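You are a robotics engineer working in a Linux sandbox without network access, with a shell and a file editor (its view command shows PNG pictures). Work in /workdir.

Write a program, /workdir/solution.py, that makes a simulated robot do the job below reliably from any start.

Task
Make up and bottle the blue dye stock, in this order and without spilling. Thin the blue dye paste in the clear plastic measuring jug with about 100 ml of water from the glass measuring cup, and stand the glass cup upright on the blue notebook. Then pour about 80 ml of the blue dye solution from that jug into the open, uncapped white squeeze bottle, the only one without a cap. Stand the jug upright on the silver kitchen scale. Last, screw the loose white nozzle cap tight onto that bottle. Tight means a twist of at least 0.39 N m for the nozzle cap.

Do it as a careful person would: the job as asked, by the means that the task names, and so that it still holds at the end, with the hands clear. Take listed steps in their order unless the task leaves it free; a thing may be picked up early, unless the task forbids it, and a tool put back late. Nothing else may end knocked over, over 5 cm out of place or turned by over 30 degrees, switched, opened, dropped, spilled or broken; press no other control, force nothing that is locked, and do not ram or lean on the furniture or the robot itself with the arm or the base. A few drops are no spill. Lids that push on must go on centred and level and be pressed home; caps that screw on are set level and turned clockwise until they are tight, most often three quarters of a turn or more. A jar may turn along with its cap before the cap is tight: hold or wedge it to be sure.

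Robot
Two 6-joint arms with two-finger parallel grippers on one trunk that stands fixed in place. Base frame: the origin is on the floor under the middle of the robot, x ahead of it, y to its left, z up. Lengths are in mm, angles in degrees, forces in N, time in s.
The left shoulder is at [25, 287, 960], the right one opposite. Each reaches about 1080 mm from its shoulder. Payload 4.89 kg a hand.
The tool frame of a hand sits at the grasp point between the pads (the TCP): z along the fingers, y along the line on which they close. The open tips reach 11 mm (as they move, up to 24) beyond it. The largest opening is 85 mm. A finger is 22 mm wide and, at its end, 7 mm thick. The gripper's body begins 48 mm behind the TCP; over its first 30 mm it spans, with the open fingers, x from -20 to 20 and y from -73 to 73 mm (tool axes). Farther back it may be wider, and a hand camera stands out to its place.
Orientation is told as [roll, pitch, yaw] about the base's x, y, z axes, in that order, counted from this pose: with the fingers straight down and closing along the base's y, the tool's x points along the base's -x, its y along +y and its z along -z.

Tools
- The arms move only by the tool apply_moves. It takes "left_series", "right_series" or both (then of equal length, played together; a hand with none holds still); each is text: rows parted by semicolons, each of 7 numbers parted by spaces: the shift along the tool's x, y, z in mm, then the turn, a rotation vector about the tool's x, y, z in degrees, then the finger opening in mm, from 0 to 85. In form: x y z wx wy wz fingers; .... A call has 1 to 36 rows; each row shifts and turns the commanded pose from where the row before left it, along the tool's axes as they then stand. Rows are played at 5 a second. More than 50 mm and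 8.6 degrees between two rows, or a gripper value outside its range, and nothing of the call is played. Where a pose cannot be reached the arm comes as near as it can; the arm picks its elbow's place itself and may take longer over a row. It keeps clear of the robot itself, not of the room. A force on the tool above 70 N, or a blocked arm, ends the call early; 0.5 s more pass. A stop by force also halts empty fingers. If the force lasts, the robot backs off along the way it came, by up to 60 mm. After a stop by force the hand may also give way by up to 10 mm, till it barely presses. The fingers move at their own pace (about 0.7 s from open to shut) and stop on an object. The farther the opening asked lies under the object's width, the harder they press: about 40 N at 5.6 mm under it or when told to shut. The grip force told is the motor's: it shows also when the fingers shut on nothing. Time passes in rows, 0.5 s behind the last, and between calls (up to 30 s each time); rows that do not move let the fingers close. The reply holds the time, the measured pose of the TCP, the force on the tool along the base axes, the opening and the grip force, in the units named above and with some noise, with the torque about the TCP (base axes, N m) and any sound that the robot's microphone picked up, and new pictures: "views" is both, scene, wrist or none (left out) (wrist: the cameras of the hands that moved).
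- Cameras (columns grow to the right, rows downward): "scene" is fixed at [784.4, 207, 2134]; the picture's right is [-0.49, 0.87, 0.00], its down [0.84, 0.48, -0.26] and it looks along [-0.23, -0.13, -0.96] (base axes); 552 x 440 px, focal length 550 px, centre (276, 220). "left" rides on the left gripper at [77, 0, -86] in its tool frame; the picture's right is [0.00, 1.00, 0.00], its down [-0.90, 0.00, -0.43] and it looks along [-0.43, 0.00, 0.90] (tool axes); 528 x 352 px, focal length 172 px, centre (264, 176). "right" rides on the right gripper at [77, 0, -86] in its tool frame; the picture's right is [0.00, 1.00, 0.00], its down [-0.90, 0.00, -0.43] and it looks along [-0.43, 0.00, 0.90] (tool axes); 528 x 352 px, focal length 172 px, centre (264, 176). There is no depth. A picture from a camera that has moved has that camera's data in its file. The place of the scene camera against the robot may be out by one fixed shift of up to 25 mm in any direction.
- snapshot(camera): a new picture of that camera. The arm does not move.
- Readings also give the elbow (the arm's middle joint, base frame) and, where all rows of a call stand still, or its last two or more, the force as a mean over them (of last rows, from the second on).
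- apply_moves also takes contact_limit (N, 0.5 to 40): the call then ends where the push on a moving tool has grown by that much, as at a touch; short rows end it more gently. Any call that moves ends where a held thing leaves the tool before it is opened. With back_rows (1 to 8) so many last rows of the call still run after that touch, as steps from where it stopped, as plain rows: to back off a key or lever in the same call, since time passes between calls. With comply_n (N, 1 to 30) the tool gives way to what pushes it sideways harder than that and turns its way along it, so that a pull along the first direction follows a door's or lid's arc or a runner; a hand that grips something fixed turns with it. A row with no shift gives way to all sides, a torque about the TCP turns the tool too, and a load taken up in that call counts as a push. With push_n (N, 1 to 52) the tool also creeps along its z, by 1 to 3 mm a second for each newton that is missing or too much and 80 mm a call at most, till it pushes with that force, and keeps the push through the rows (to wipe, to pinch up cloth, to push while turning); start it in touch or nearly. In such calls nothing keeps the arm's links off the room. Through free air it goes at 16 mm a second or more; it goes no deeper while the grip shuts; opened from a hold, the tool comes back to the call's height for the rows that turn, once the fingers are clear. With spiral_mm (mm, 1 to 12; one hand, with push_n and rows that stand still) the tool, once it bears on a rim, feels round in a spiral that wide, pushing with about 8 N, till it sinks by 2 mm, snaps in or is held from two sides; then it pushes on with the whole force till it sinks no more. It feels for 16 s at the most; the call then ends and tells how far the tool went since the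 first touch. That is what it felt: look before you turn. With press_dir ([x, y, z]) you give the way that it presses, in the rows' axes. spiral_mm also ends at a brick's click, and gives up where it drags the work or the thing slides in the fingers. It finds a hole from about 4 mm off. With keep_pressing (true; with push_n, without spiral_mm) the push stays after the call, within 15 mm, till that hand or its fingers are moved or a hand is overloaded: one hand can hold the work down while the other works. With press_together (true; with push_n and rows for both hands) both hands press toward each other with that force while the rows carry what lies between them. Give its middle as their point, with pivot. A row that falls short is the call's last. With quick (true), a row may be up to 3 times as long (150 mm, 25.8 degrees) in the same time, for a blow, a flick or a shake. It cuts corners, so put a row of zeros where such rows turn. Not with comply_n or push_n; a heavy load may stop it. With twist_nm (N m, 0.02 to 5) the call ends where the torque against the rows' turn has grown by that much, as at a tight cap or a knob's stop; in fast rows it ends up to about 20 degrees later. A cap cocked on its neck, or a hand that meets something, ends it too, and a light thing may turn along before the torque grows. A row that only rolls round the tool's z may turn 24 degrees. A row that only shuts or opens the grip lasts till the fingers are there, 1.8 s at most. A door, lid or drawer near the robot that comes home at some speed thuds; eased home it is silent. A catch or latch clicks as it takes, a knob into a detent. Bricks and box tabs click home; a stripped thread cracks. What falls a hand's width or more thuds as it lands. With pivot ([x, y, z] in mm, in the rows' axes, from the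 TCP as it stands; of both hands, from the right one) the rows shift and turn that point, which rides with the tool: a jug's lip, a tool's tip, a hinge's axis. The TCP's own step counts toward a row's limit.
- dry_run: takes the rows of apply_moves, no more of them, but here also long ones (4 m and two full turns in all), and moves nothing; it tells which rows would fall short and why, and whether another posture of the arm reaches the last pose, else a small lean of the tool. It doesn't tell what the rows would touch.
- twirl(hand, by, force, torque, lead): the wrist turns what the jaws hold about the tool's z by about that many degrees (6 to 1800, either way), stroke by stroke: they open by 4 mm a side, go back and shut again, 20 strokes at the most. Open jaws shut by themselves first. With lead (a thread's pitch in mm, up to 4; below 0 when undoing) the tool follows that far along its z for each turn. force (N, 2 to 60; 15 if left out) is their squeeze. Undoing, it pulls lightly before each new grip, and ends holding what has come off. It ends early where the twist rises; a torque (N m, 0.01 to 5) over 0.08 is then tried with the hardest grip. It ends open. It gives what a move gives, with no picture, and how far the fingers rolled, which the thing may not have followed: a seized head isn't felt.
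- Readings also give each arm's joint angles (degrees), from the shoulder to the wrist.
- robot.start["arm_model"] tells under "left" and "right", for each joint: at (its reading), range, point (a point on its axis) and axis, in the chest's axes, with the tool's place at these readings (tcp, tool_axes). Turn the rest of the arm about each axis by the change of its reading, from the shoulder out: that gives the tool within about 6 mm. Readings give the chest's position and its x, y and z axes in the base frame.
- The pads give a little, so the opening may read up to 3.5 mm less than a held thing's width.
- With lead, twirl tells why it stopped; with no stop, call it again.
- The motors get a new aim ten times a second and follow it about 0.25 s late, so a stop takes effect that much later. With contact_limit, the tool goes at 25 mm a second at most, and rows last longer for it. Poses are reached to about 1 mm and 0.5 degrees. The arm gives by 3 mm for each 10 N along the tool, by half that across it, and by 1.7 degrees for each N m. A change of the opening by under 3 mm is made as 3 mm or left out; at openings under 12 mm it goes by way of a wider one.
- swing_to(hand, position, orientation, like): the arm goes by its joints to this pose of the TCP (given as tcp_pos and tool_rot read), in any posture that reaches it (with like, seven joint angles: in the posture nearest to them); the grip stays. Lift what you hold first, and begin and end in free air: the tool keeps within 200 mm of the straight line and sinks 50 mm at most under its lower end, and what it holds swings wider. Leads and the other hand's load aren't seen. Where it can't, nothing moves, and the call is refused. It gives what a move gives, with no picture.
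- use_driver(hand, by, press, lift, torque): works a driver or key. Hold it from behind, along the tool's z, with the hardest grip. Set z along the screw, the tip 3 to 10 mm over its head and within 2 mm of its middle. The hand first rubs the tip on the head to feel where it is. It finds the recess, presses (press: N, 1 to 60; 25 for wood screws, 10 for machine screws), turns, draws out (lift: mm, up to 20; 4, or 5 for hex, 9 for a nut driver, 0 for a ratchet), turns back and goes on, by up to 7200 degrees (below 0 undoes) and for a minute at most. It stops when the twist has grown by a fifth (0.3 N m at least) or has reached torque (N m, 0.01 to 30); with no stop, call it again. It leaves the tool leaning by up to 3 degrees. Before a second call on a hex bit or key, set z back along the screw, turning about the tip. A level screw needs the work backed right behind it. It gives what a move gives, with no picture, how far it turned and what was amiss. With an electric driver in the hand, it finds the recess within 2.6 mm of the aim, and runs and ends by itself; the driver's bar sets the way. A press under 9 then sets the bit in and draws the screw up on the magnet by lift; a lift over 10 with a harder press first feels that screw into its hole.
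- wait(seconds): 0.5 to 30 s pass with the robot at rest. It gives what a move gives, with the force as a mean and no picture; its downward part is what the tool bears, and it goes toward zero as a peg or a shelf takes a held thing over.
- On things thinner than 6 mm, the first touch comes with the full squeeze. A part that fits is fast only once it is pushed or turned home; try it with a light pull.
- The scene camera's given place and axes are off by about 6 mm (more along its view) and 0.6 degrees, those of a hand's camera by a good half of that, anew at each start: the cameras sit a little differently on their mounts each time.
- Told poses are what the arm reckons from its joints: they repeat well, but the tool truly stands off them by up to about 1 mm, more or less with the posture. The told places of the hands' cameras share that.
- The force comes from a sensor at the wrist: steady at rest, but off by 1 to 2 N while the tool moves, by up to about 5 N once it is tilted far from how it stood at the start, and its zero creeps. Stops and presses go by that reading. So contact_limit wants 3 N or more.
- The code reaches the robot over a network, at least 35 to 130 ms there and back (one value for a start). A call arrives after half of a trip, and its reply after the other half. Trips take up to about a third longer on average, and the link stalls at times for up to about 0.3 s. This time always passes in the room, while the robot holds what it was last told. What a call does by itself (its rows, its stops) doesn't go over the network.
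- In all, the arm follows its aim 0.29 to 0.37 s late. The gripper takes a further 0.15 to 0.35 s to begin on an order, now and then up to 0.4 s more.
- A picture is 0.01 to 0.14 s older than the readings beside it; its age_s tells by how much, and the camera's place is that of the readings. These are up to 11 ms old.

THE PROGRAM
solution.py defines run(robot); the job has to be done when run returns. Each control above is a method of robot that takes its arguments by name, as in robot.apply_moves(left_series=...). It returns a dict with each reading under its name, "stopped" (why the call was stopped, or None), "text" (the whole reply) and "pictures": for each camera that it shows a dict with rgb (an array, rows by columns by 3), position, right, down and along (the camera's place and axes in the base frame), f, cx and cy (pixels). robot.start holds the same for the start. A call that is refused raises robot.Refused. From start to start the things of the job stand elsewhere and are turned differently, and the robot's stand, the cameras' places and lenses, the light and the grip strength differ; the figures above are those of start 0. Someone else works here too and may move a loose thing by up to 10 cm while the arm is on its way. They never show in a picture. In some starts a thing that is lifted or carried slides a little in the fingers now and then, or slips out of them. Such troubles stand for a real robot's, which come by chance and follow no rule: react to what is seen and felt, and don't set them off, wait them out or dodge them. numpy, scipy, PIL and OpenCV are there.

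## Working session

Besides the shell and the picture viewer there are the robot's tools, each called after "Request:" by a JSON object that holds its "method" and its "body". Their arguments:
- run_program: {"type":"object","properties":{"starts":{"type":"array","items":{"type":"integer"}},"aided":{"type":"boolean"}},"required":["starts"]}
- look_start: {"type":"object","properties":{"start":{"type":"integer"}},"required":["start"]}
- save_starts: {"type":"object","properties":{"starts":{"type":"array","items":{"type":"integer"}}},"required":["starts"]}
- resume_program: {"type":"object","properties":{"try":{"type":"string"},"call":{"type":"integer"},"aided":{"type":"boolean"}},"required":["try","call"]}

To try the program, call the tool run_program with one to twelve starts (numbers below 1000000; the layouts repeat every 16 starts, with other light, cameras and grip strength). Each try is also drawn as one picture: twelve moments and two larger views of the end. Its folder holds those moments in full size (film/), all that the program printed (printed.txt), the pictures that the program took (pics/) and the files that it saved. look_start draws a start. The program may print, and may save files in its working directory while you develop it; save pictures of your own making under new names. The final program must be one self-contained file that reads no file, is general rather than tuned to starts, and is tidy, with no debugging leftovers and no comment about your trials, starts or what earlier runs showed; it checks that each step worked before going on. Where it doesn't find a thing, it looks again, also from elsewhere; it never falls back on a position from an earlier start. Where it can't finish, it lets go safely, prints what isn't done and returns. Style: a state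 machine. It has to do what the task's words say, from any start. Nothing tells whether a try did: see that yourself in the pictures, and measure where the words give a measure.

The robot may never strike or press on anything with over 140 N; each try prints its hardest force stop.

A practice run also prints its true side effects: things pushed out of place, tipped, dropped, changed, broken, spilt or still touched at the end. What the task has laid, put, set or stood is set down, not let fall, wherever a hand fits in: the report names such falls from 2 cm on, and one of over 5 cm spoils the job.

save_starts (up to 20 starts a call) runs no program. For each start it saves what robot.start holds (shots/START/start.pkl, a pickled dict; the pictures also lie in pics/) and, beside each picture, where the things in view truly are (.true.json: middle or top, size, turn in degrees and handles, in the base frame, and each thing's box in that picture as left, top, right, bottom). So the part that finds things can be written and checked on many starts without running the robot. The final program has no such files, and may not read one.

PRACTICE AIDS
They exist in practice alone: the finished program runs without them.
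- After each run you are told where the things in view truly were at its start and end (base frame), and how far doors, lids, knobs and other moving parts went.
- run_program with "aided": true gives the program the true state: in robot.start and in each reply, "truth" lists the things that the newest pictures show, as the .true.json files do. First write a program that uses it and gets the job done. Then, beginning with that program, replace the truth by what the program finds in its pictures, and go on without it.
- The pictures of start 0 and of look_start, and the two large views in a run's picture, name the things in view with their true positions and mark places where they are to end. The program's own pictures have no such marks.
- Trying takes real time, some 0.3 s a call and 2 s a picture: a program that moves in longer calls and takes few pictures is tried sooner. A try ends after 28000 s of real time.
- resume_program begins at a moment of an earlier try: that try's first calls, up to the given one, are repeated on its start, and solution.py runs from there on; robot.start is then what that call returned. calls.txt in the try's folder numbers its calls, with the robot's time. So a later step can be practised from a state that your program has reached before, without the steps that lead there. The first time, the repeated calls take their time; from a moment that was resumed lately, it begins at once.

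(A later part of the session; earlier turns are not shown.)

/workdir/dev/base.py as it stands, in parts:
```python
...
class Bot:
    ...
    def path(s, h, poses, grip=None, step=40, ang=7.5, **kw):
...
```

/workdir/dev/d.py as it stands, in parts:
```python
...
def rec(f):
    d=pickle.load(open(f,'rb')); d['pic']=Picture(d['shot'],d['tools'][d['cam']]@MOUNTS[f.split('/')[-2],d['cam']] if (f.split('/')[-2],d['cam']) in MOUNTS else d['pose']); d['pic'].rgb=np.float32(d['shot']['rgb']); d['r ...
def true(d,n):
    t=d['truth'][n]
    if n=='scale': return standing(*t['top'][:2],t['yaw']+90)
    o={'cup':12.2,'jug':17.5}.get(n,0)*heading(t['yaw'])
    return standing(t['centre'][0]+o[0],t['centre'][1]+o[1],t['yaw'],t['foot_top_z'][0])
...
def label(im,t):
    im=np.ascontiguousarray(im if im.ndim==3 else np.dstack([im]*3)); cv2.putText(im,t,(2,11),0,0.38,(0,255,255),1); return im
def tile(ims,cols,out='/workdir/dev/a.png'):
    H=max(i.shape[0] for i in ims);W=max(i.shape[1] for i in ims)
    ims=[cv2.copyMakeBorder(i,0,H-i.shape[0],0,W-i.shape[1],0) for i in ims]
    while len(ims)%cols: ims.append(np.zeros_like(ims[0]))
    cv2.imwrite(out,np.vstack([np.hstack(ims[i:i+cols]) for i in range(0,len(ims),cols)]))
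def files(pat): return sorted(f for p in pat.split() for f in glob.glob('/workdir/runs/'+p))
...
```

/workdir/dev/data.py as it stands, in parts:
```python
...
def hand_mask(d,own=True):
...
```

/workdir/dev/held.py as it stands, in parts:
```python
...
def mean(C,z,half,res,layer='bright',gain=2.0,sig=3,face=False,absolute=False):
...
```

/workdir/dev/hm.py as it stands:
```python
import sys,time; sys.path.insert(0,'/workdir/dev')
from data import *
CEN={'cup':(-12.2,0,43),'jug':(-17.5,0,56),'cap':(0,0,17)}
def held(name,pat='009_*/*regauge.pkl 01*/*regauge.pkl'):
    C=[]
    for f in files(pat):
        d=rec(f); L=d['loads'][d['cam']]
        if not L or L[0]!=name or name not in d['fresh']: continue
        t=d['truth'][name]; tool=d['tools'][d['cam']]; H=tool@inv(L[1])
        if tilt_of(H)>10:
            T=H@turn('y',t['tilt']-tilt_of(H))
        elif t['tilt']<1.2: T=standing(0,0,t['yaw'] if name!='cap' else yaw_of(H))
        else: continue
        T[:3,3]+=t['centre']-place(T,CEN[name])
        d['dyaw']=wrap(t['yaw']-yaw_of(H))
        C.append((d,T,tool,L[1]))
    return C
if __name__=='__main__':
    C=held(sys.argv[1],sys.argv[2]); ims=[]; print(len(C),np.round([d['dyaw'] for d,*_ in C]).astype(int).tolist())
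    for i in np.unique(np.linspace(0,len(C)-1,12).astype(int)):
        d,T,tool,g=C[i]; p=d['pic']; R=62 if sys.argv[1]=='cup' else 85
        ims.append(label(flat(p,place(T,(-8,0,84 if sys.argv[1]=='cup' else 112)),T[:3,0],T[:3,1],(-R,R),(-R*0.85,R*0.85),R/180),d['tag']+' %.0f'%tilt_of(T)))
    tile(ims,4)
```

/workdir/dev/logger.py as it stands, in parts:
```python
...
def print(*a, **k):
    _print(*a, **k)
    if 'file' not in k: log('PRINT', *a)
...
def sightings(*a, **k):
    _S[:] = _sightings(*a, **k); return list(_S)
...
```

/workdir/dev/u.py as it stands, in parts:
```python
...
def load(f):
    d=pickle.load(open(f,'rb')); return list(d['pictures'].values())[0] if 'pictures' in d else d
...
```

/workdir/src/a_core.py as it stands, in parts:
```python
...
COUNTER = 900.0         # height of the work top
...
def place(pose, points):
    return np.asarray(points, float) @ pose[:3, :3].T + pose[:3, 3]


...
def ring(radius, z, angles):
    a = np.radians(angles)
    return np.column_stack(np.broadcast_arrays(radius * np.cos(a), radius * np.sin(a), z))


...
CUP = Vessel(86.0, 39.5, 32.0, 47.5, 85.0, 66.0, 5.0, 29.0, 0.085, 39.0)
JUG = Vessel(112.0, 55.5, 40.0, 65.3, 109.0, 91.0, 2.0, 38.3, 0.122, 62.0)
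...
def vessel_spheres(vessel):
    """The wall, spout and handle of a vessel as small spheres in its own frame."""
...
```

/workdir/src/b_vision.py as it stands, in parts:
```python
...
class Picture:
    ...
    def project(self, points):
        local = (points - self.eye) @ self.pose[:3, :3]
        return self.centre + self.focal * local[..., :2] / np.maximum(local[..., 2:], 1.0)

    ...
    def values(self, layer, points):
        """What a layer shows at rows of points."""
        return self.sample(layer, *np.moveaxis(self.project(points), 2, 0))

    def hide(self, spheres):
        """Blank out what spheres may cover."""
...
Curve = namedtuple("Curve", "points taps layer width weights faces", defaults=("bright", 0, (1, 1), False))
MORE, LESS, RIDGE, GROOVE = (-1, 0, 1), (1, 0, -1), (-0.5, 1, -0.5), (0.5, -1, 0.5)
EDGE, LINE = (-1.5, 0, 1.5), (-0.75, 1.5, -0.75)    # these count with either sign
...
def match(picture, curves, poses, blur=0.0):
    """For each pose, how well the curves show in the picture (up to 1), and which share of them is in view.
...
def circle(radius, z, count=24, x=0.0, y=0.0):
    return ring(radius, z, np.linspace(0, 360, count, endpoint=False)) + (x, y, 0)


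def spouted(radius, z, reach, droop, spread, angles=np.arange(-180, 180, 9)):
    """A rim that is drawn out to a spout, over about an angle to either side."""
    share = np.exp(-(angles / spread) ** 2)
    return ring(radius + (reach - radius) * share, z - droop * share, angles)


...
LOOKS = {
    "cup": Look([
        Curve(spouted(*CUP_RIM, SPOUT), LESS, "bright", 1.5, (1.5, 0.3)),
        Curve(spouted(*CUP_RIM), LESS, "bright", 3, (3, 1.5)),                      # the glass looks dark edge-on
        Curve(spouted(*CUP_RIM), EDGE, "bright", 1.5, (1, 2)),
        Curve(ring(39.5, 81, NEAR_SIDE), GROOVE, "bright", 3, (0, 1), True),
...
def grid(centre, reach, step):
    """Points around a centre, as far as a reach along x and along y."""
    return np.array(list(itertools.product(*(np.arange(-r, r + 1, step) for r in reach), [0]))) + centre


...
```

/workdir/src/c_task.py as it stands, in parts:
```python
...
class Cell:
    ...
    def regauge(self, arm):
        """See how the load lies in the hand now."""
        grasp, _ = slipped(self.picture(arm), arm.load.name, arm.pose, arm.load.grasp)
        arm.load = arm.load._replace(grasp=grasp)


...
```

View /workdir/dev/a.png

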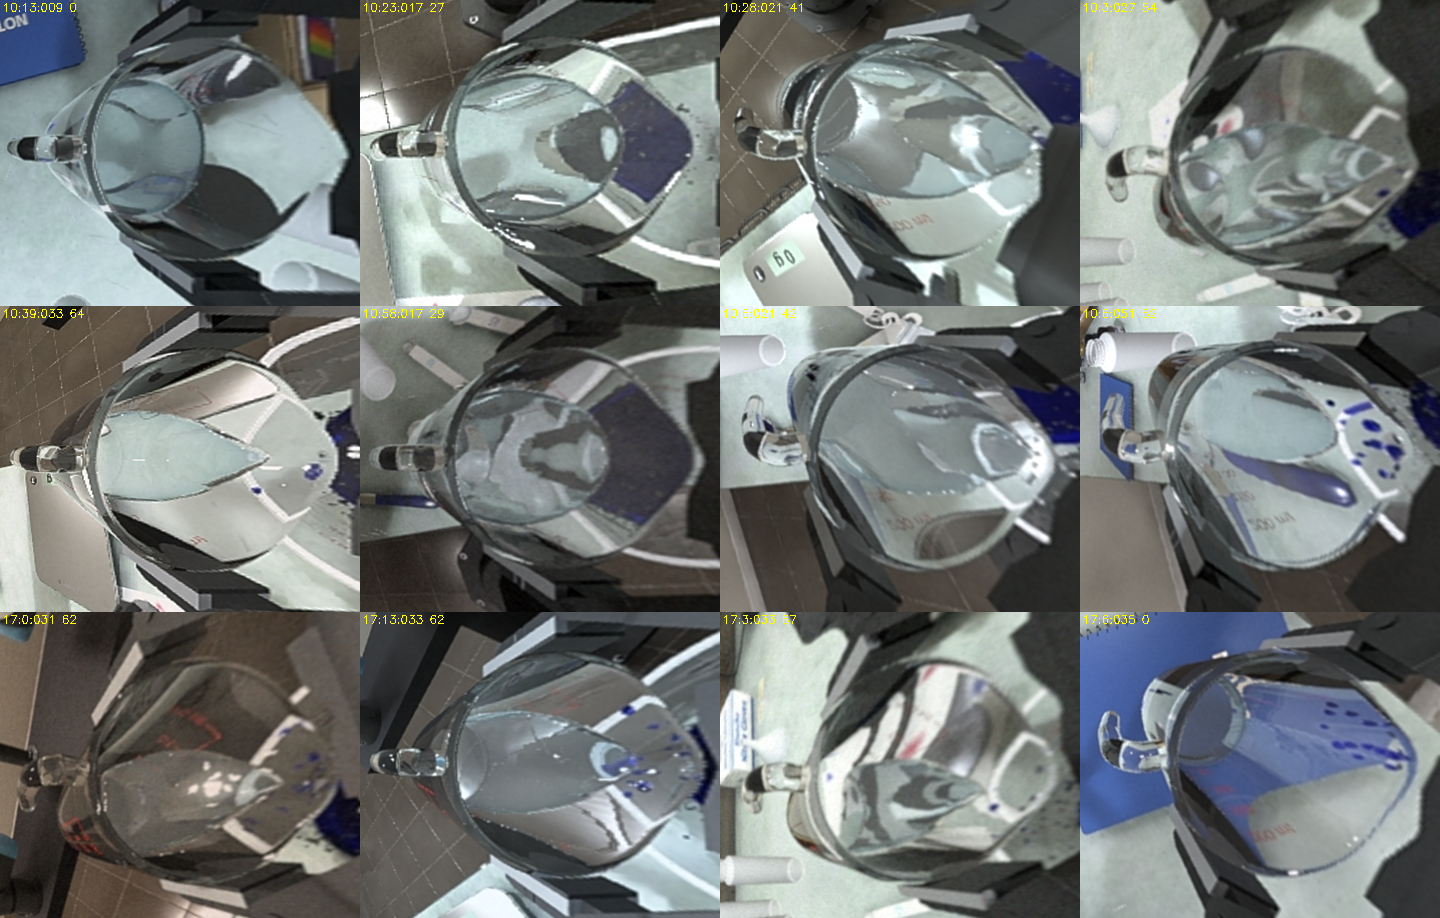

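```bash
cd /workdir && export OMP_NUM_THREADS=1 OPENBLAS_NUM_THREADS=1 && cat > /tmp/c3.py <<'E'
import sys; sys.path.insert(0,'/workdir/dev')
from hm import *
C=held('cup','010*/*regauge.pkl 017*/*regauge.pkl')[::2]
print(np.round([place(inv(T),d['pic'].eye) for d,T,_,_ in C[::8]]).tolist())
rs=np.arange(35,43,0.33)
print(' '*22,' '.join('%4.1f'%r for r in rs))
for nm,ang in (('near',np.arange(-40,41,5)),('side',np.r_[60:111:5]),('side2',np.r_[-110:-59:5])):
  for tn,taps,w in (('E',EDGE,0.7),('M',MORE,0.7),('L',LINE,1.3),('G',GROOVE,1.3),('G',GROOVE,2.2)):
    S=np.array([[match(d['pic'],[Curve(ring(r,86,ang),taps,'bright',w,faces=True)],T[None])[0][0] for r in rs] for d,T,_,_ in C])
    print('%-6s %s %.1f          '%(nm,tn,w),' '.join('%4.0f'%(100*v) for v in S.mean(0)))
ang=np.arange(-40,41,4)
for tn,taps,w in (('E',EDGE,0.7),('M',MORE,0.7),('L',LINE,1.3),('G',GROOVE,1.3)):
    S=np.array([[match(d['pic'],[Curve(spouted(r,86,r+8.5,0,20,ang),taps,'bright',w)],T[None])[0][0] for r in rs] for d,T,_,_ in C])
    print('%-6s %s %.1f          '%('spout',tn,w),' '.join('%4.0f'%(100*v) for v in S.mean(0)))
E
python3 /tmp/c3.py
```

```text
[[-76.0, 3.0, 153.0], [-74.0, 3.0, 178.0], [-67.0, 31.0, 163.0], [-75.0, 3.0, 150.0], [-77.0, 1.0, 154.0], [-76.0, 1.0, 155.0], [-61.0, 45.0, 156.0], [-68.0, -25.0, 153.0], [-74.0, 3.0, 156.0], [-64.0, -35.0, 159.0], [-67.0, 38.0, 158.0]]
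                       35.0 35.3 35.7 36.0 36.3 36.6 37.0 37.3 37.6 38.0 38.3 38.6 39.0 39.3 39.6 39.9 40.3 40.6 40.9 41.3 41.6 41.9 42.3 42.6 42.9
near   E 0.7              7    9   11   13   17   24   30   36   42   43   46   46   46   43   43   43   42   42   43   41   39   36   33   31   28
near   M 0.7              0   -1   -1    1    3    6   10   16   22   27   30   29   24   17    6   -4  -14  -21  -25  -26  -23  -19  -14   -7   -2
near   L 1.3              5    8   12   17   24   29   35   38   42   43   46   46   46   47   47   48   48   45   43   42   41   40   37   36   32
near   G 1.3              2    1   -2   -5   -8  -12  -15  -15  -15  -10   -1   10   19   28   32   30   25   17    8   -0   -8  -12  -15  -15  -12
near   G 2.2             -3   -6  -10  -16  -22  -26  -26  -23  -18   -9    1   14   24   34   38   36   31   24   13    2   -7  -16  -22  -25  -24
side   E 0.7             32   32   34   36   38   40   41   39   38   35   32   30   26   24   21   21   21   21   21   22   23   25   28   27   27
side   M 0.7            -13  -12  -11   -9   -5   -4   -1    4   10   15   17   16   12    5    0   -3   -3   -2    3    7   11   13   14   15   14
side   L 1.3             33   37   38   40   40   40   40   37   36   36   36   36   34   32   30   30   30   31   31   32   34   34   36   36   36
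side   G 1.3              2    1   -1   -3   -6  -10  -11   -9   -6   -1    6   13   16   15   10    2   -6  -13  -19  -20  -21  -20  -16  -13   -7
side   G 2.2             -1   -5   -7  -12  -15  -16  -14  -12   -7   -1    7   14   16   16   12    4   -4  -12  -19  -21  -23  -20  -18  -12   -7
side2  E 0.7             31   33   35   36   38   41   42   42   41   38   37   33   29   25   25   25   24   24   25   23   23   22   23   26   28
side2  M 0.7             -6   -8   -8   -6   -1    3    9   13   16   19   19   17   14   12    9    6    4    2    2    4    6    8    7    8    9
side2  L 1.3             34   34   35   37   41   42   44   42   40   40   40   40   39   37   34   33   33   32   32   32   33   34   35   37   36
side2  G 1.3              2    2   -0   -5  -10  -12  -11  -10   -3    2    7   11   13   14   12    8    2   -4  -10  -12  -13  -13  -13  -14  -14
side2  G 2.2             -3   -5   -8  -12  -16  -17  -16  -12   -6    0    6   11   16   17   14   10    5   -0   -5   -8  -13  -15  -16  -16  -14
spout  E 0.7             43   43   42   41   39   37   36   34   32   30   27   23   22   20   18   17   15   15   15   15   15   14   14   15   14
spout  M 0.7             12   12   12   11   11   11   11   12   13   14   14   14   13   13   13   13   12   12   12   12   12   12   12   12   12
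spout  L 1.3             40   39   38   39   39   37   35   32   30   28   26   25   24   22   21   20   18   17   16   15   14   14   14   14   14
spout  G 1.3             -5   -3   -2   -2   -4   -6   -7   -7   -6   -5   -3   -0    0    1    1    0    0    0    0    0   -1   -1   -1   -1   -1
```

```bash
cd /workdir && export OMP_NUM_THREADS=1 OPENBLAS_NUM_THREADS=1 && cat > /tmp/v.py <<'E'
import sys; sys.path.insert(0,'/workdir/dev')
from data import *
ims=[]
for f in files('017*/*scout-confirm*.pkl'):
    d=rec(f); L=d['loads'][d['cam']]; n={'cup':'notebook','jug':'scale'}[L[0]]
    if n!=sys.argv[1]: continue
    p=d['pic']; hand_mask(d); T=d['things'][n]; im=d['shot']['rgb'][:,:,::-1].copy()
    for cu in LOOKS[n].curves:
        for u in p.project(place(T,cu.points)): cv2.circle(im,(int(u[0]+.5),int(u[1]+.5)),1,(0,255,0),-1)
    ims.append(label(im,d['tag']))
tile(ims,3)
E
python3 /tmp/v.py scale
```

```text
(no output)
```

View /workdir/dev/a.png

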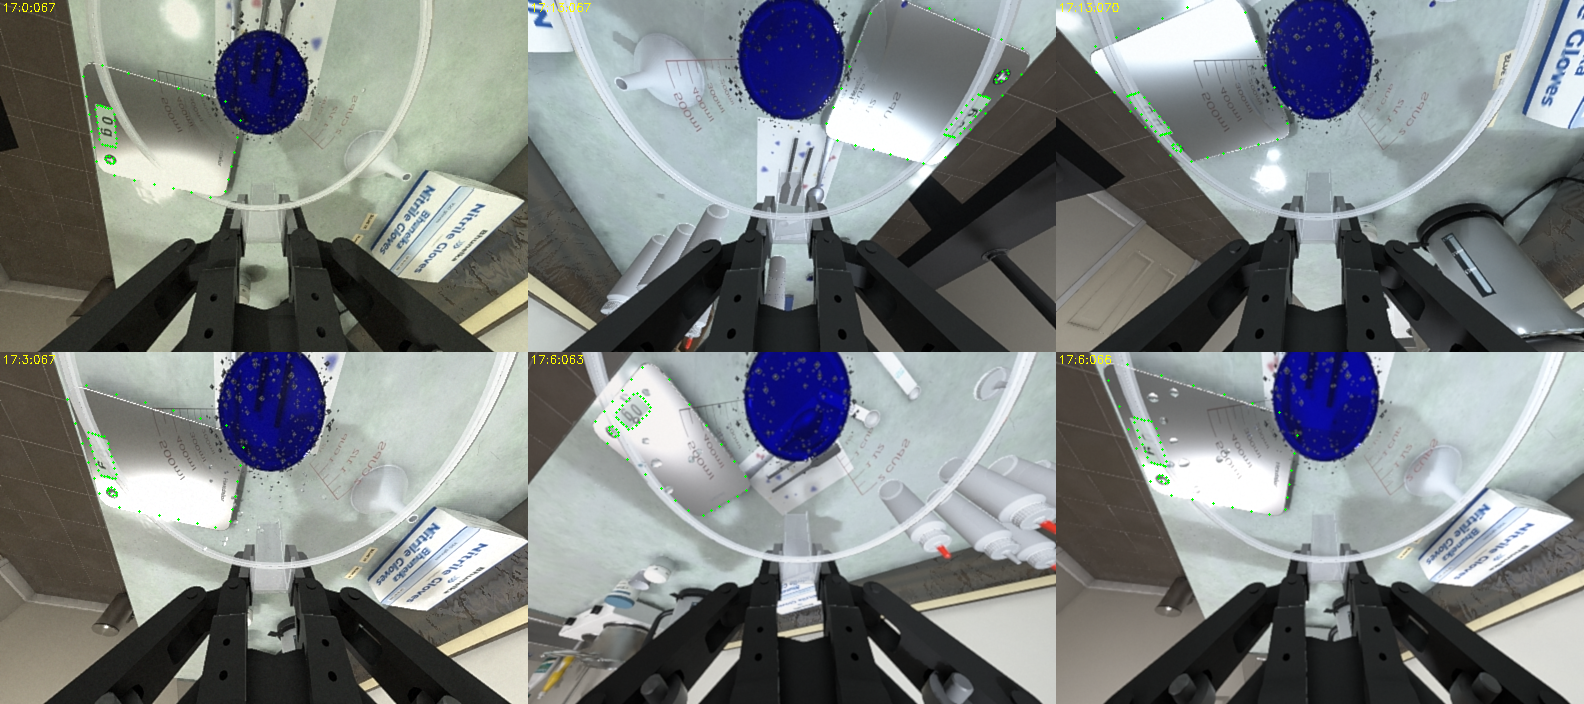

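```bash
cd /workdir && export OMP_NUM_THREADS=1 OPENBLAS_NUM_THREADS=1 && cat > /tmp/v.py <<'E'
import sys; sys.path.insert(0,'/workdir/dev')
from data import *
for f in files('017*/*scout-confirm*.pkl 010*/*stand-confirm*.pkl'):
    d=rec(f); L=d['loads'][d['cam']]
    if not L: continue
    n={'cup':'notebook','jug':'scale'}[L[0]]
    p=d['pic']; hand_mask(d); T=true(d,n); T[2,3]=COUNTER; out=[]
    for mask in (0,1):
        if mask:
            H=d['tools'][d['cam']]@inv(L[1]); S=vessel_spheres({'cup':CUP,'jug':JUG}[L[0]]); p.hide(np.c_[place(H,S[:,:3]),S[:,3]])
        s=sightings([p],LOOKS[n],grid(T[:3,3],(130,130),LOOKS[n].step),3,T); out+=[np.round([a for a,b in s],2).tolist(),(s[0][1]-T)[:2,3]]
    print(d['tag'],n,*out)
E
python3 /tmp/v.py; python3 - <<'E'
import cv2
a=cv2.imread('/workdir/shots/6/pics/000_scene.png'); cv2.imwrite('/workdir/dev/a.png',cv2.resize(a,None,fx=2,fy=2,interpolation=cv2.INTER_CUBIC))
E
```

```text
10:13:031 notebook [0.6, 0.35, 0.34] [-1.2  4.4] [0.75, 0.42, 0.4] [-3.5  2.3]
10:13:057 scale [0.44, 0.3, 0.23] [-2.5  0.9] [0.19, 0.17, 0.09] [ 6.5 14.7]
10:23:037 notebook [0.77, 0.37, 0.3] [ 2.3 -4.4] [0.82, 0.34, 0.3] [ 2.2 -4.7]
10:23:059 scale [0.35, 0.32, 0.32] [-34.8   5.5] [0.22, 0.14, 0.11] [ 2.4 -0.9]
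10:28:033 notebook [0.73, 0.33, 0.27] [-0.8  1.3] [0.83, 0.51, 0.29] [ 1.6 -2.9]
10:28:061 scale [0.23, 0.22, 0.21] [-31.6  28. ] [0.18, 0.16, 0.1] [-6.5 -2.3]
10:3:035 notebook [0.58, 0.39, 0.35] [ 2.7 -3.5] [0.74, 0.43, 0.33] [3.7 1.1]
10:3:061 scale [0.32, 0.27, 0.25] [-42.6  -9.3] [0.23, 0.16, 0.13] [ -0.7 -14.1]
10:39:035 notebook [0.73, 0.33, 0.31] [-2. -2.] [0.83, 0.54, 0.33] [-2.7 -3.7]
10:39:065 scale [0.25, 0.23, 0.2] [ 2.2 -7.4] [0.17, 0.15, 0.13] [4.  4.4]
10:4:033 notebook [0.76, 0.74, 0.31] [ 0.4 -2.2] [0.83, 0.75, 0.41] [ 1. -4.]
10:4:063 scale [0.34, 0.32, 0.17] [-4.1 -0.5] [0.19, 0.11, 0.11] [-0.4 -1.7]
10:58:031 notebook [0.7, 0.41, 0.4] [-3.1 -0.8] [0.8, 0.4, 0.37] [-1.2  2.1]
10:58:059 scale [0.35, 0.32, 0.25] [-40.4  -0.2] [0.19, 0.17, 0.14] [48.4 23.7]
10:6:061 notebook [0.79, 0.31, 0.26] [1.6 0.4] [0.8, 0.63, 0.49] [1.6 0.6]
10:6:093 scale [0.35, 0.33, 0.21] [-4.   1.5] [0.23, 0.2, 0.13] [-5.2  1.9]
17:0:039 notebook [0.83, 0.39, 0.39] [4.2 1.2] [0.83, 0.4, 0.4] [4.3 1.2]
17:0:067 scale [0.52, 0.18, 0.15] [ 1.8 -3.2] [0.5, 0.18, 0.17] [ 2.3 -4.3]
17:13:039 notebook [0.88, 0.43, 0.34] [-0.5  1. ] [0.87, 0.44, 0.34] [-0.4  0.8]
17:13:067 scale [0.33, 0.16, 0.16] [ 3. -8.] [0.34, 0.22, 0.15] [-2.7  4.4]
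17:13:070 scale [0.4, 0.13, 0.1] [9.  2.6] [0.32, 0.2, 0.19] [ 5.  -3.7]
17:3:039 notebook [0.86, 0.41, 0.37] [ 2.9 -2.8] [0.86, 0.49, 0.44] [ 2.8 -2.8]
17:3:067 scale [0.5, 0.21, 0.21] [ 0.4 -5.5] [0.41, 0.27, 0.22] [ 1.6 -7.8]
17:6:033 notebook [0.85, 0.42, 0.4] [0.9 5.5] [0.83, 0.44, 0.38] [0.7 5.6]
17:6:063 scale [0.49, 0.2, 0.19] [ 1.9 -2.6] [0.4, 0.26, 0.22] [ 0.9 -4.4]
17:6:066 scale [0.49, 0.15, 0.1] [-2.6 -1.9] [0.47, 0.18, 0.17] [-1.3 -4.3]
```

```bash
cd /workdir && export OMP_NUM_THREADS=1 OPENBLAS_NUM_THREADS=1 && cat > dev/mv.py <<'E'
import sys,glob,pickle,numpy as np,collections
for r in sorted(f for p in sys.argv[1].split() for f in glob.glob('/workdir/runs/'+p)):
    P=collections.defaultdict(list); N=collections.Counter()
    for f in sorted(glob.glob(r+'/[0-9]*.pkl')):
        d=pickle.load(open(f,'rb')); held={l[0] for l in d['loads'].values() if l}
        c=collections.Counter(t['name'] for t in d.get('all') or [])
        for k in c: N[k]=max(N[k],c[k])
        for t in d.get('all') or []:
            p=np.array(t.get('centre',t.get('top'))); n=t['name']
            if {'glass measuring cup':'cup','plastic measuring jug':'jug','nozzle cap':'cap'}.get(n) in held: continue
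            if all(np.linalg.norm(p-q)>8 for q,_ in P[n]): P[n].append((p,f.split('/')[-1][:3]))
    out=[(n,[(k,p.round().astype(int).tolist()) for p,k in v]) for n,v in P.items() if len(v)>N[n]+(n in('glass measuring cup','plastic measuring jug'))+2*(n=='nozzle cap')]
    if P: print(r.split('/')[-1],out)
E
python3 dev/mv.py '0*' | cut -c1-260; ls runs/017_start6 | tail -12; cat runs/017_start6/printed.txt | tail
```

```text
007_start0 [('squeeze bottle', [('001', [718, 93, 981]), ('002', [907, 269, 981]), ('018', [902, -31, 981]), ('018', [917, 86, 981]), ('043', [964, 171, 981]), ('043', [1010, 231, 981]), ('044', [978, 62, 981])]), ('dye jar lid', [('002', [802, 300, 951]), ('0
007_start1 []
007_start10 [('dye jar lid', [('002', [802, 300, 951]), ('002', [826, 377, 951]), ('002', [851, 479, 951]), ('002', [829, 525, 951]), ('016', [794, 590, 951])]), ('nozzle tip cover', [('023', [964, 171, 1080]), ('023', [1010, 231, 1080]), ('024', [917, 86, 108
007_start15 [('dye jar', [('002', [852, 250, 927]), ('002', [876, 327, 927]), ('016', [844, 541, 927]), ('016', [878, 475, 927]), ('016', [901, 429, 927])]), ('nozzle tip cover', [('002', [1014, 121, 1080]), ('018', [967, 36, 1080]), ('018', [957, 219, 1080]),
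007_start16 [('dye jar lid', [('002', [802, 300, 951]), ('002', [826, 377, 951]), ('002', [851, 479, 951]), ('016', [794, 590, 951])]), ('nozzle tip cover', [('018', [902, -31, 1080]), ('023', [964, 171, 1080]), ('023', [1010, 231, 1080]), ('024', [917, 86, 10
007_start7 [('dye jar lid', [('002', [852, 200, 951]), ('002', [876, 277, 951]), ('016', [844, 491, 951]), ('016', [878, 425, 951]), ('016', [901, 379, 951])]), ('dye jar', [('002', [852, 200, 927]), ('002', [876, 277, 927]), ('016', [844, 491, 927]), ('016', 
008_start1 [('dye jar lid', [('002', [802, 250, 951]), ('002', [826, 327, 951]), ('002', [851, 429, 951]), ('002', [829, 475, 951]), ('016', [794, 540, 951])]), ('nozzle tip cover', [('002', [907, 219, 1080]), ('018', [917, 36, 1080]), ('018', [964, 121, 1080]
008_start17 [('dye jar lid', [('002', [802, 250, 951]), ('002', [826, 327, 951]), ('002', [851, 429, 951]), ('002', [829, 475, 951]), ('016', [794, 540, 951])]), ('dye jar', [('002', [802, 250, 927]), ('002', [826, 327, 927]), ('002', [851, 429, 927]), ('016',
008_start23 [('squeeze bottle', [('001', [721, 25, 981]), ('002', [957, 169, 981]), ('006', [717, 36, 981])]), ('dye jar lid', [('002', [852, 200, 951]), ('002', [876, 277, 951]), ('002', [901, 379, 951]), ('016', [844, 490, 951]), ('016', [879, 425, 951])]), 
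008_start26 [('dye jar lid', [('002', [802, 300, 951]), ('002', [826, 377, 951]), ('002', [851, 479, 951]), ('002', [828, 525, 951]), ('016', [794, 591, 951])]), ('nozzle tip cover', [('023', [964, 171, 1080]), ('023', [1010, 231, 1080]), ('024', [917, 86, 108
008_start31 [('dye jar', [('002', [852, 250, 927]), ('002', [876, 327, 927]), ('016', [844, 540, 927]), ('016', [879, 475, 927]), ('016', [901, 429, 927])])]
008_start32 [('dye jar lid', [('002', [802, 300, 951]), ('002', [826, 377, 951]), ('002', [851, 479, 951]), ('016', [794, 591, 951])]), ('nozzle tip cover', [('002', [964, 171, 1080]), ('018', [902, -31, 1080]), ('023', [1010, 231, 1080]), ('024', [917, 86, 10
008_start33 [('squeeze bottle', [('001', [707, 78, 981]), ('002', [907, 219, 981]), ('002', [964, 121, 981]), ('018', [917, 36, 981]), ('043', [1010, 181, 981]), ('044', [902, -81, 981]), ('044', [978, 12, 981])]), ('dye jar lid', [('002', [802, 250, 951]), ('
008_start39 [('dye jar lid', [('002', [852, 200, 951]), ('002', [876, 277, 951]), ('002', [901, 379, 951]), ('016', [844, 491, 951]), ('016', [878, 425, 951])]), ('dye jar', [('002', [852, 200, 927]), ('002', [876, 277, 927]), ('016', [844, 491, 927]), ('016',
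008_start42 [('nozzle cap', [('001', [902, -31, 1068]), ('002', [907, 269, 1068]), ('018', [790, 130, 917]), ('018', [917, 86, 1068]), ('023', [964, 171, 1068]), ('023', [978, 63, 1068]), ('043', [1010, 231, 1068]), ('052', [720, 86, 1068])]), ('dye jar lid', 
008_start47 [('dye jar', [('002', [852, 250, 927]), ('002', [876, 327, 927]), ('016', [844, 540, 927]), ('016', [879, 475, 927]), ('016', [901, 429, 927])])]
009_start12 [('nozzle tip cover', [('001', [907, 269, 1080]), ('003', [917, 86, 1080]), ('003', [964, 171, 1080]), ('003', [1010, 231, 1080]), ('006', [902, -31, 1080])])]
009_start2 []
010_start13 [('nozzle tip cover', [('002', [957, 219, 1080]), ('003', [967, 36, 1080]), ('003', [1014, 121, 1080]), ('006', [952, -81, 1080]), ('043', [1060, 181, 1080])])]
010_start23 [('plastic measuring jug', [('001', [615, -161, 956]), ('037', [616, -152, 956]), ('062', [704, -475, 974])]), ('nozzle tip cover', [('003', [957, 169, 1080]), ('003', [1014, 71, 1080]), ('004', [952, -131, 1080]), ('006', [967, -14, 1080])])]
010_start28 [('nozzle tip cover', [('001', [907, 269, 1080]), ('003', [917, 86, 1080]), ('003', [964, 171, 1080]), ('003', [1010, 231, 1080]), ('006', [902, -31, 1080])])]
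010_start3 [('nozzle tip cover', [('003', [1007, 169, 1080]), ('003', [1017, -14, 1080]), ('003', [1064, 71, 1080]), ('006', [1002, -131, 1080])])]
010_start39 [('nozzle tip cover', [('003', [957, 169, 1080]), ('003', [967, -14, 1080]), ('003', [1014, 71, 1080]), ('004', [952, -131, 1080])])]
010_start4 [('nozzle tip cover', [('003', [957, 219, 1080]), ('003', [967, 36, 1080]), ('003', [1014, 121, 1080]), ('003', [952, -81, 1080]), ('044', [1060, 181, 1080])])]
010_start58 [('nozzle tip cover', [('001', [907, 269, 1080]), ('003', [917, 86, 1080]), ('003', [964, 171, 1080]), ('003', [1010, 231, 1080]), ('006', [902, -31, 1080])]), ('dye jar', [('001', [826, 377, 927]), ('002', [802, 300, 927]), ('008', [851, 479, 927]
010_start6 []
011_start4 []
017_start0 [('dye jar', [('001', [826, 377, 927]), ('002', [802, 300, 927]), ('039', [794, 590, 927]), ('039', [829, 525, 927]), ('039', [851, 479, 927])])]
017_start13 [('nozzle tip cover', [('002', [957, 219, 1080]), ('003', [967, 36, 1080]), ('003', [1014, 121, 1080]), ('006', [952, -81, 1080]), ('048', [1060, 181, 1080])])]
017_start3 [('nozzle tip cover', [('003', [1007, 169, 1080]), ('003', [1017, -14, 1080]), ('003', [1064, 71, 1080]), ('006', [1002, -131, 1080])])]
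017_start6 [('nozzle tip cover', [('001', [1007, 269, 1080]), ('003', [1017, 86, 1080]), ('003', [1002, -31, 1080]), ('042', [1110, 231, 1080]), ('044', [1064, 171, 1080])]), ('nozzle cap', [('001', [1007, 269, 1068]), ('003', [1017, 86, 1068]), ('003', [1002,
state_000_survey.pk
state_014_fetch.pk
state_024_pour.pk
state_071_stand.pk
state_088_fetch.pk
state_100_pour.pk
state_146_stand.pk
state_151_stand.pk
state_168_fetch.pk
state_182_seat_cap.pk
state_207_tighten_cap.pk
state_225_finish.pk
stand: the scale is not where it was seen
done
```

View /workdir/dev/a.png

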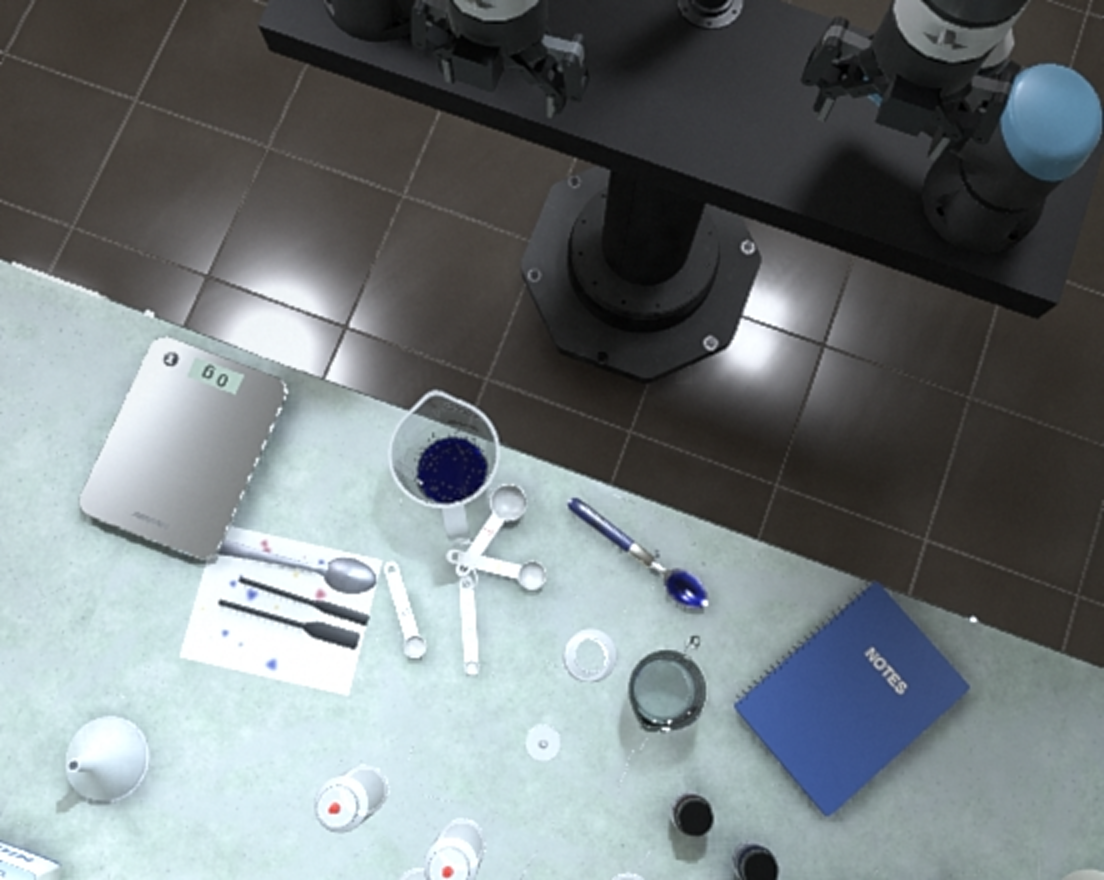

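```bash
cd /workdir && export OMP_NUM_THREADS=1 OPENBLAS_NUM_THREADS=1 && V=1 python3 dev/lg.py '017*' | grep -E '^#|survey|inspect|confirm' | cut -c1-110
```

```text
##### 017_start0
 see 6 survey notebook 0.89 0.49 0.41 0.28 err [ 3.7 2.7 -179.6]
 see 6 survey scale 0.65 0.48 0.33 0.31 err [ 0.7 -2. -0.5]
 see 6 survey jug 0.67 0.21 0.20 0.17 err [ 1.8 -1.1 -0.6]
 see 6 survey cup 0.61 0.34 0.33 0.31 err [-0.4 0.1 -0.1]
 see 6 survey bottle 0.63 0.35 0.28 0.27 err [ 2. -0.9 0. ]
 see 6 survey cap 0.55 0.24 0.24 0.24 err [ 1.8 -0.6 0. ] stale
 see 7 fetch/inspect cup 0.75 0.73 err [-0.2 -0.4 0.8]
 see 8 fetch/take/confirm cup 0.49 0.22 err [-1.3 -0.2 -0.1]
 see 10 pour/inspect jug 0.72 0.21 err [ 0.3 -0.1 1.1]
 see 11 pour/confirm jug 0.59 0.21 err [ 0.6 -2.2 -6.8]
 see 12 pour/confirm jug 0.63 0.20 err [ 0.3 -0.7 -2.1]
 see 39 stand/scout/confirm notebook 0.83 0.48 err [ 4.3 1.2 180. ]
 see 42 stand/inspect cup 0.53 0.29 err [-1.6 8.4 25.4]
 see 43 fetch/inspect jug 0.65 0.28 err [-0.5 0.7 0.1]
 see 44 fetch/take/confirm jug 0.65 0.17 err [0.3 0.6 1.6]
 see 46 pour/inspect bottle 0.55 0.11 err [0.9 0.5 0. ]
 see 47 pour/confirm bottle 0.49 0.36 err [ 2.7 -2.3 0. ]
 see 48 pour/confirm bottle 0.47 0.37 err [ 2.7 -2.6 0. ]
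 see 67 stand/scout/confirm scale 0.50 0.16 err [ 2.3 -4.3 -1.2]
 see 70 stand/inspect jug 0.73 0.21 err [0.1 1.3 0.3]
 see 71 fetch/inspect cap 0.62 0.22 err [0.6 0.8 0. ]
 see 72 fetch/take/confirm cap 0.60 0.22 err [1. 0.8 0. ]
 see 74 seat_cap/inspect bottle 0.61 0.42 err [-1.2 -0.7 0. ]
 see 75 seat_cap/hold_bottle/confirm bottle 0.54 0.30 err [1.7 0.1 0. ]
 see 76 seat_cap/inspect bottle 0.71 0.29 err [-0.4 -1.1 0. ]
##### 017_start13
 see 6 survey notebook 0.96 0.49 0.45 0.32 err [ -0.8 -1. -179.7]
 see 6 survey scale 0.69 0.38 0.34 0.29 err [-0.1 0.6 -0.2]
 see 6 survey jug 0.63 0.18 0.17 0.14 err [1.7 0.7 0.3]
 see 6 survey cup 0.54 0.34 0.30 0.29 err [ 1.6 0.6 -1.1]
 see 6 survey bottle 0.68 0.32 0.28 0.27 err [1.7 1.4 0. ]
 see 6 survey cap 0.47 0.28 0.25 0.25 err [2.5 0.2 0. ] stale
 see 7 fetch/inspect cup 0.73 0.18 err [1.7 0.5 2.5]
 see 8 fetch/take/confirm cup 0.53 0.24 err [ 1.9 1.5 -1.2]
 see 10 pour/inspect jug 0.74 0.18 err [0.2 0.2 1.2]
 see 11 pour/confirm jug 0.61 0.17 err [ 2. -1.1 -42.5]
 see 12 pour/inspect jug 0.79 0.22 err [-0.2 0.3 1.7]
 see 13 pour/confirm jug 0.62 0.15 err [ 1.3 -1.6 -0.2]
 see 14 pour/confirm jug 0.63 0.15 err [ 1.5 -1.4 -1.7]
 see 39 stand/scout/confirm notebook 0.87 0.47 err [ -0.5 1. 179.9]
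 see 42 stand/inspect cup 0.62 0.61 err [ 0.1 2.9 -4.4]
 see 43 fetch/inspect jug 0.67 0.19 err [ 0.2 0.3 -0.4]
 see 44 fetch/take/confirm jug 0.68 0.18 err [-0.1 0.5 1.3]
 see 46 pour/inspect bottle 0.54 0.15 err [0.4 2.1 0. ]
 see 47 pour/confirm bottle 0.53 0.41 err [2.8 0.2 0. ]
 see 48 pour/confirm bottle 0.53 0.40 err [ 2.6 -0.2 0. ]
 see 67 stand/scout/confirm scale NONE 0.34 0.19 err
 see 70 stand/scout/confirm scale NONE 0.32 0.20 err
 see 73 stand/inspect jug 0.75 0.21 err [ 0.7 -0.1 -0. ]
 see 74 fetch/inspect cap 0.57 0.15 err [0.9 2.8 0. ]
 see 75 fetch/take/confirm cap 0.53 0.18 err [1.7 1.2 0. ]
 see 77 seat_cap/inspect bottle 0.62 0.36 err [-0.2 -0.6 0. ]
 see 78 seat_cap/hold_bottle/confirm bottle 0.53 0.37 err [ 0.4 -0. 0. ]
 see 79 seat_cap/inspect bottle 0.67 0.25 err [-1.1 1.7 0. ]
##### 017_start3
 see 6 survey notebook 0.95 0.42 0.41 0.29 err [ 3.2 -3.3 -0.1]
 see 6 survey scale 0.69 0.34 0.33 0.31 err [0.4 2.4 0.9]
 see 6 survey jug 0.76 0.21 0.19 0.17 err [ 1.4 -0.3 -2.1]
 see 6 survey cup 0.42 0.30 0.29 0.29 err [-0. -0.3 -2.9]
 see 6 survey bottle 0.49 0.28 0.26 0.23 err [ 1.9 -0.7 0. ]
 see 6 survey cap 0.36 0.29 0.27 0.25 err [ 2.9 -0.6 0. ] stale
 see 7 fetch/inspect cup 0.70 0.17 err [-1.6 -0.4 -0.7]
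 see 8 fetch/take/confirm cup 0.49 0.31 err [-0.7 1.3 0.1]
 see 10 pour/inspect jug 0.74 0.19 err [ 1.2 -0.6 0.7]
 see 11 pour/confirm jug 0.61 0.17 err [ 1.4 -1.9 -0.5]
 see 12 pour/confirm jug 0.65 0.20 err [ 1.6 -0.6 2.5]
 see 39 stand/scout/confirm notebook 0.86 0.43 err [ 2.9 -2.8 -0.4]
 see 42 stand/inspect cup 0.59 0.46 err [ 0.1 -1.2 -0.9]
 see 43 fetch/inspect jug 0.68 0.26 err [ 1.3 -0.7 -0.5]
 see 44 fetch/take/confirm jug 0.69 0.23 err [ 2. -1. -0.3]
 see 46 pour/inspect bottle 0.52 0.16 err [ 0.1 -2.4 0. ]
 see 47 pour/confirm bottle 0.53 0.33 err [ 0.7 -1.1 0. ]
 see 48 pour/confirm bottle 0.52 0.36 err [ 0.8 -1.5 0. ]
 see 67 stand/scout/confirm scale 0.41 0.21 err [ 1.6 -7.8 -1.9]
 see 70 stand/inspect jug 0.72 0.25 err [ 1.1 -1.8 -0.8]
 see 71 fetch/inspect cap 0.56 0.19 err [ 0.5 -0.4 0. ]
 see 72 fetch/take/confirm cap 0.66 0.33 err [ 0.5 -1. 0. ]
 see 74 seat_cap/inspect bottle 0.50 0.30 err [ 0. -1.8 0. ]
 see 75 seat_cap/hold_bottle/confirm bottle 0.45 0.38 err [ 1.6 -2.4 0. ]
 see 76 seat_cap/inspect bottle 0.62 0.60 err [ 0.6 -0.6 0. ]
##### 017_start6
 see 6 survey notebook 1.00 0.47 0.37 0.30 err [ 0.9 -0.8 0.5]
 see 6 survey scale 0.67 0.35 0.33 0.33 err [ 1.2 -0.8 -0.1]
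 see 6 survey jug 0.61 0.18 0.18 0.17 err [ 0.1 -1.1 -1.1]
 see 6 survey cup 0.41 0.30 0.29 0.24 err [ 0.4 -1.8 -2.1]
 see 6 survey bottle 0.57 0.26 0.25 0.22 err [ 0.6 -0. -0. ]
 see 6 survey cap 0.45 0.33 0.31 0.31 err [1.3 1.2 0. ] stale
 see 7 fetch/inspect cup 0.76 0.64 err [ 0.6 -0.1 2.5]
 see 8 fetch/take/confirm cup 0.59 0.48 err [ 0.5 -0.3 -0.8]
 see 10 pour/inspect jug 0.75 0.22 err [ 0.1 -0.6 0.1]
 see 11 pour/confirm jug 0.43 0.36 err [-1.1 -1.3 1.4]
 see 12 pour/confirm jug 0.60 0.22 err [-0.9 -1. 1.6]
 see 33 stand/scout/confirm notebook 0.83 0.48 err [ 1.6 5. -0.6]
 see 36 stand/inspect cup 0.50 0.46 err [-0.2 1.5 0.2]
 see 37 fetch/inspect jug 0.68 0.23 err [-0.2 -0.5 0.8]
 see 38 fetch/take/confirm jug 0.68 0.23 err [ 0.1 -0.9 0.9]
 see 40 pour/inspect bottle 0.57 0.17 err [ 0.4 0.1 -0. ]
 see 41 pour/confirm bottle 0.59 0.41 err [-0.2 -0.8 -0. ]
 see 42 pour/confirm bottle 0.60 0.40 err [-0.6 0.1 -0. ]
 see 63 stand/scout/confirm scale NONE 0.40 0.23 err
 see 66 stand/scout/confirm scale 0.47 0.23 err [-1.4 -4.3 -0.1]
 see 69 stand/inspect jug 0.72 0.25 err [-1.3 0.6 0. ]
 see 70 fetch/inspect cap 0.63 0.16 err [0.8 1.4 0. ]
 see 71 fetch/take/confirm cap 0.65 0.25 err [1. 0.2 0. ]
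 see 73 seat_cap/inspect bottle 0.58 0.35 err [-2. 0.3 -0. ]
 see 74 seat_cap/hold_bottle/confirm bottle 0.53 0.27 err [ 2.1 0.2 -0. ]
 see 75 seat_cap/inspect bottle 0.66 0.20 err [ 0.3 -0.7 -0. ]
```

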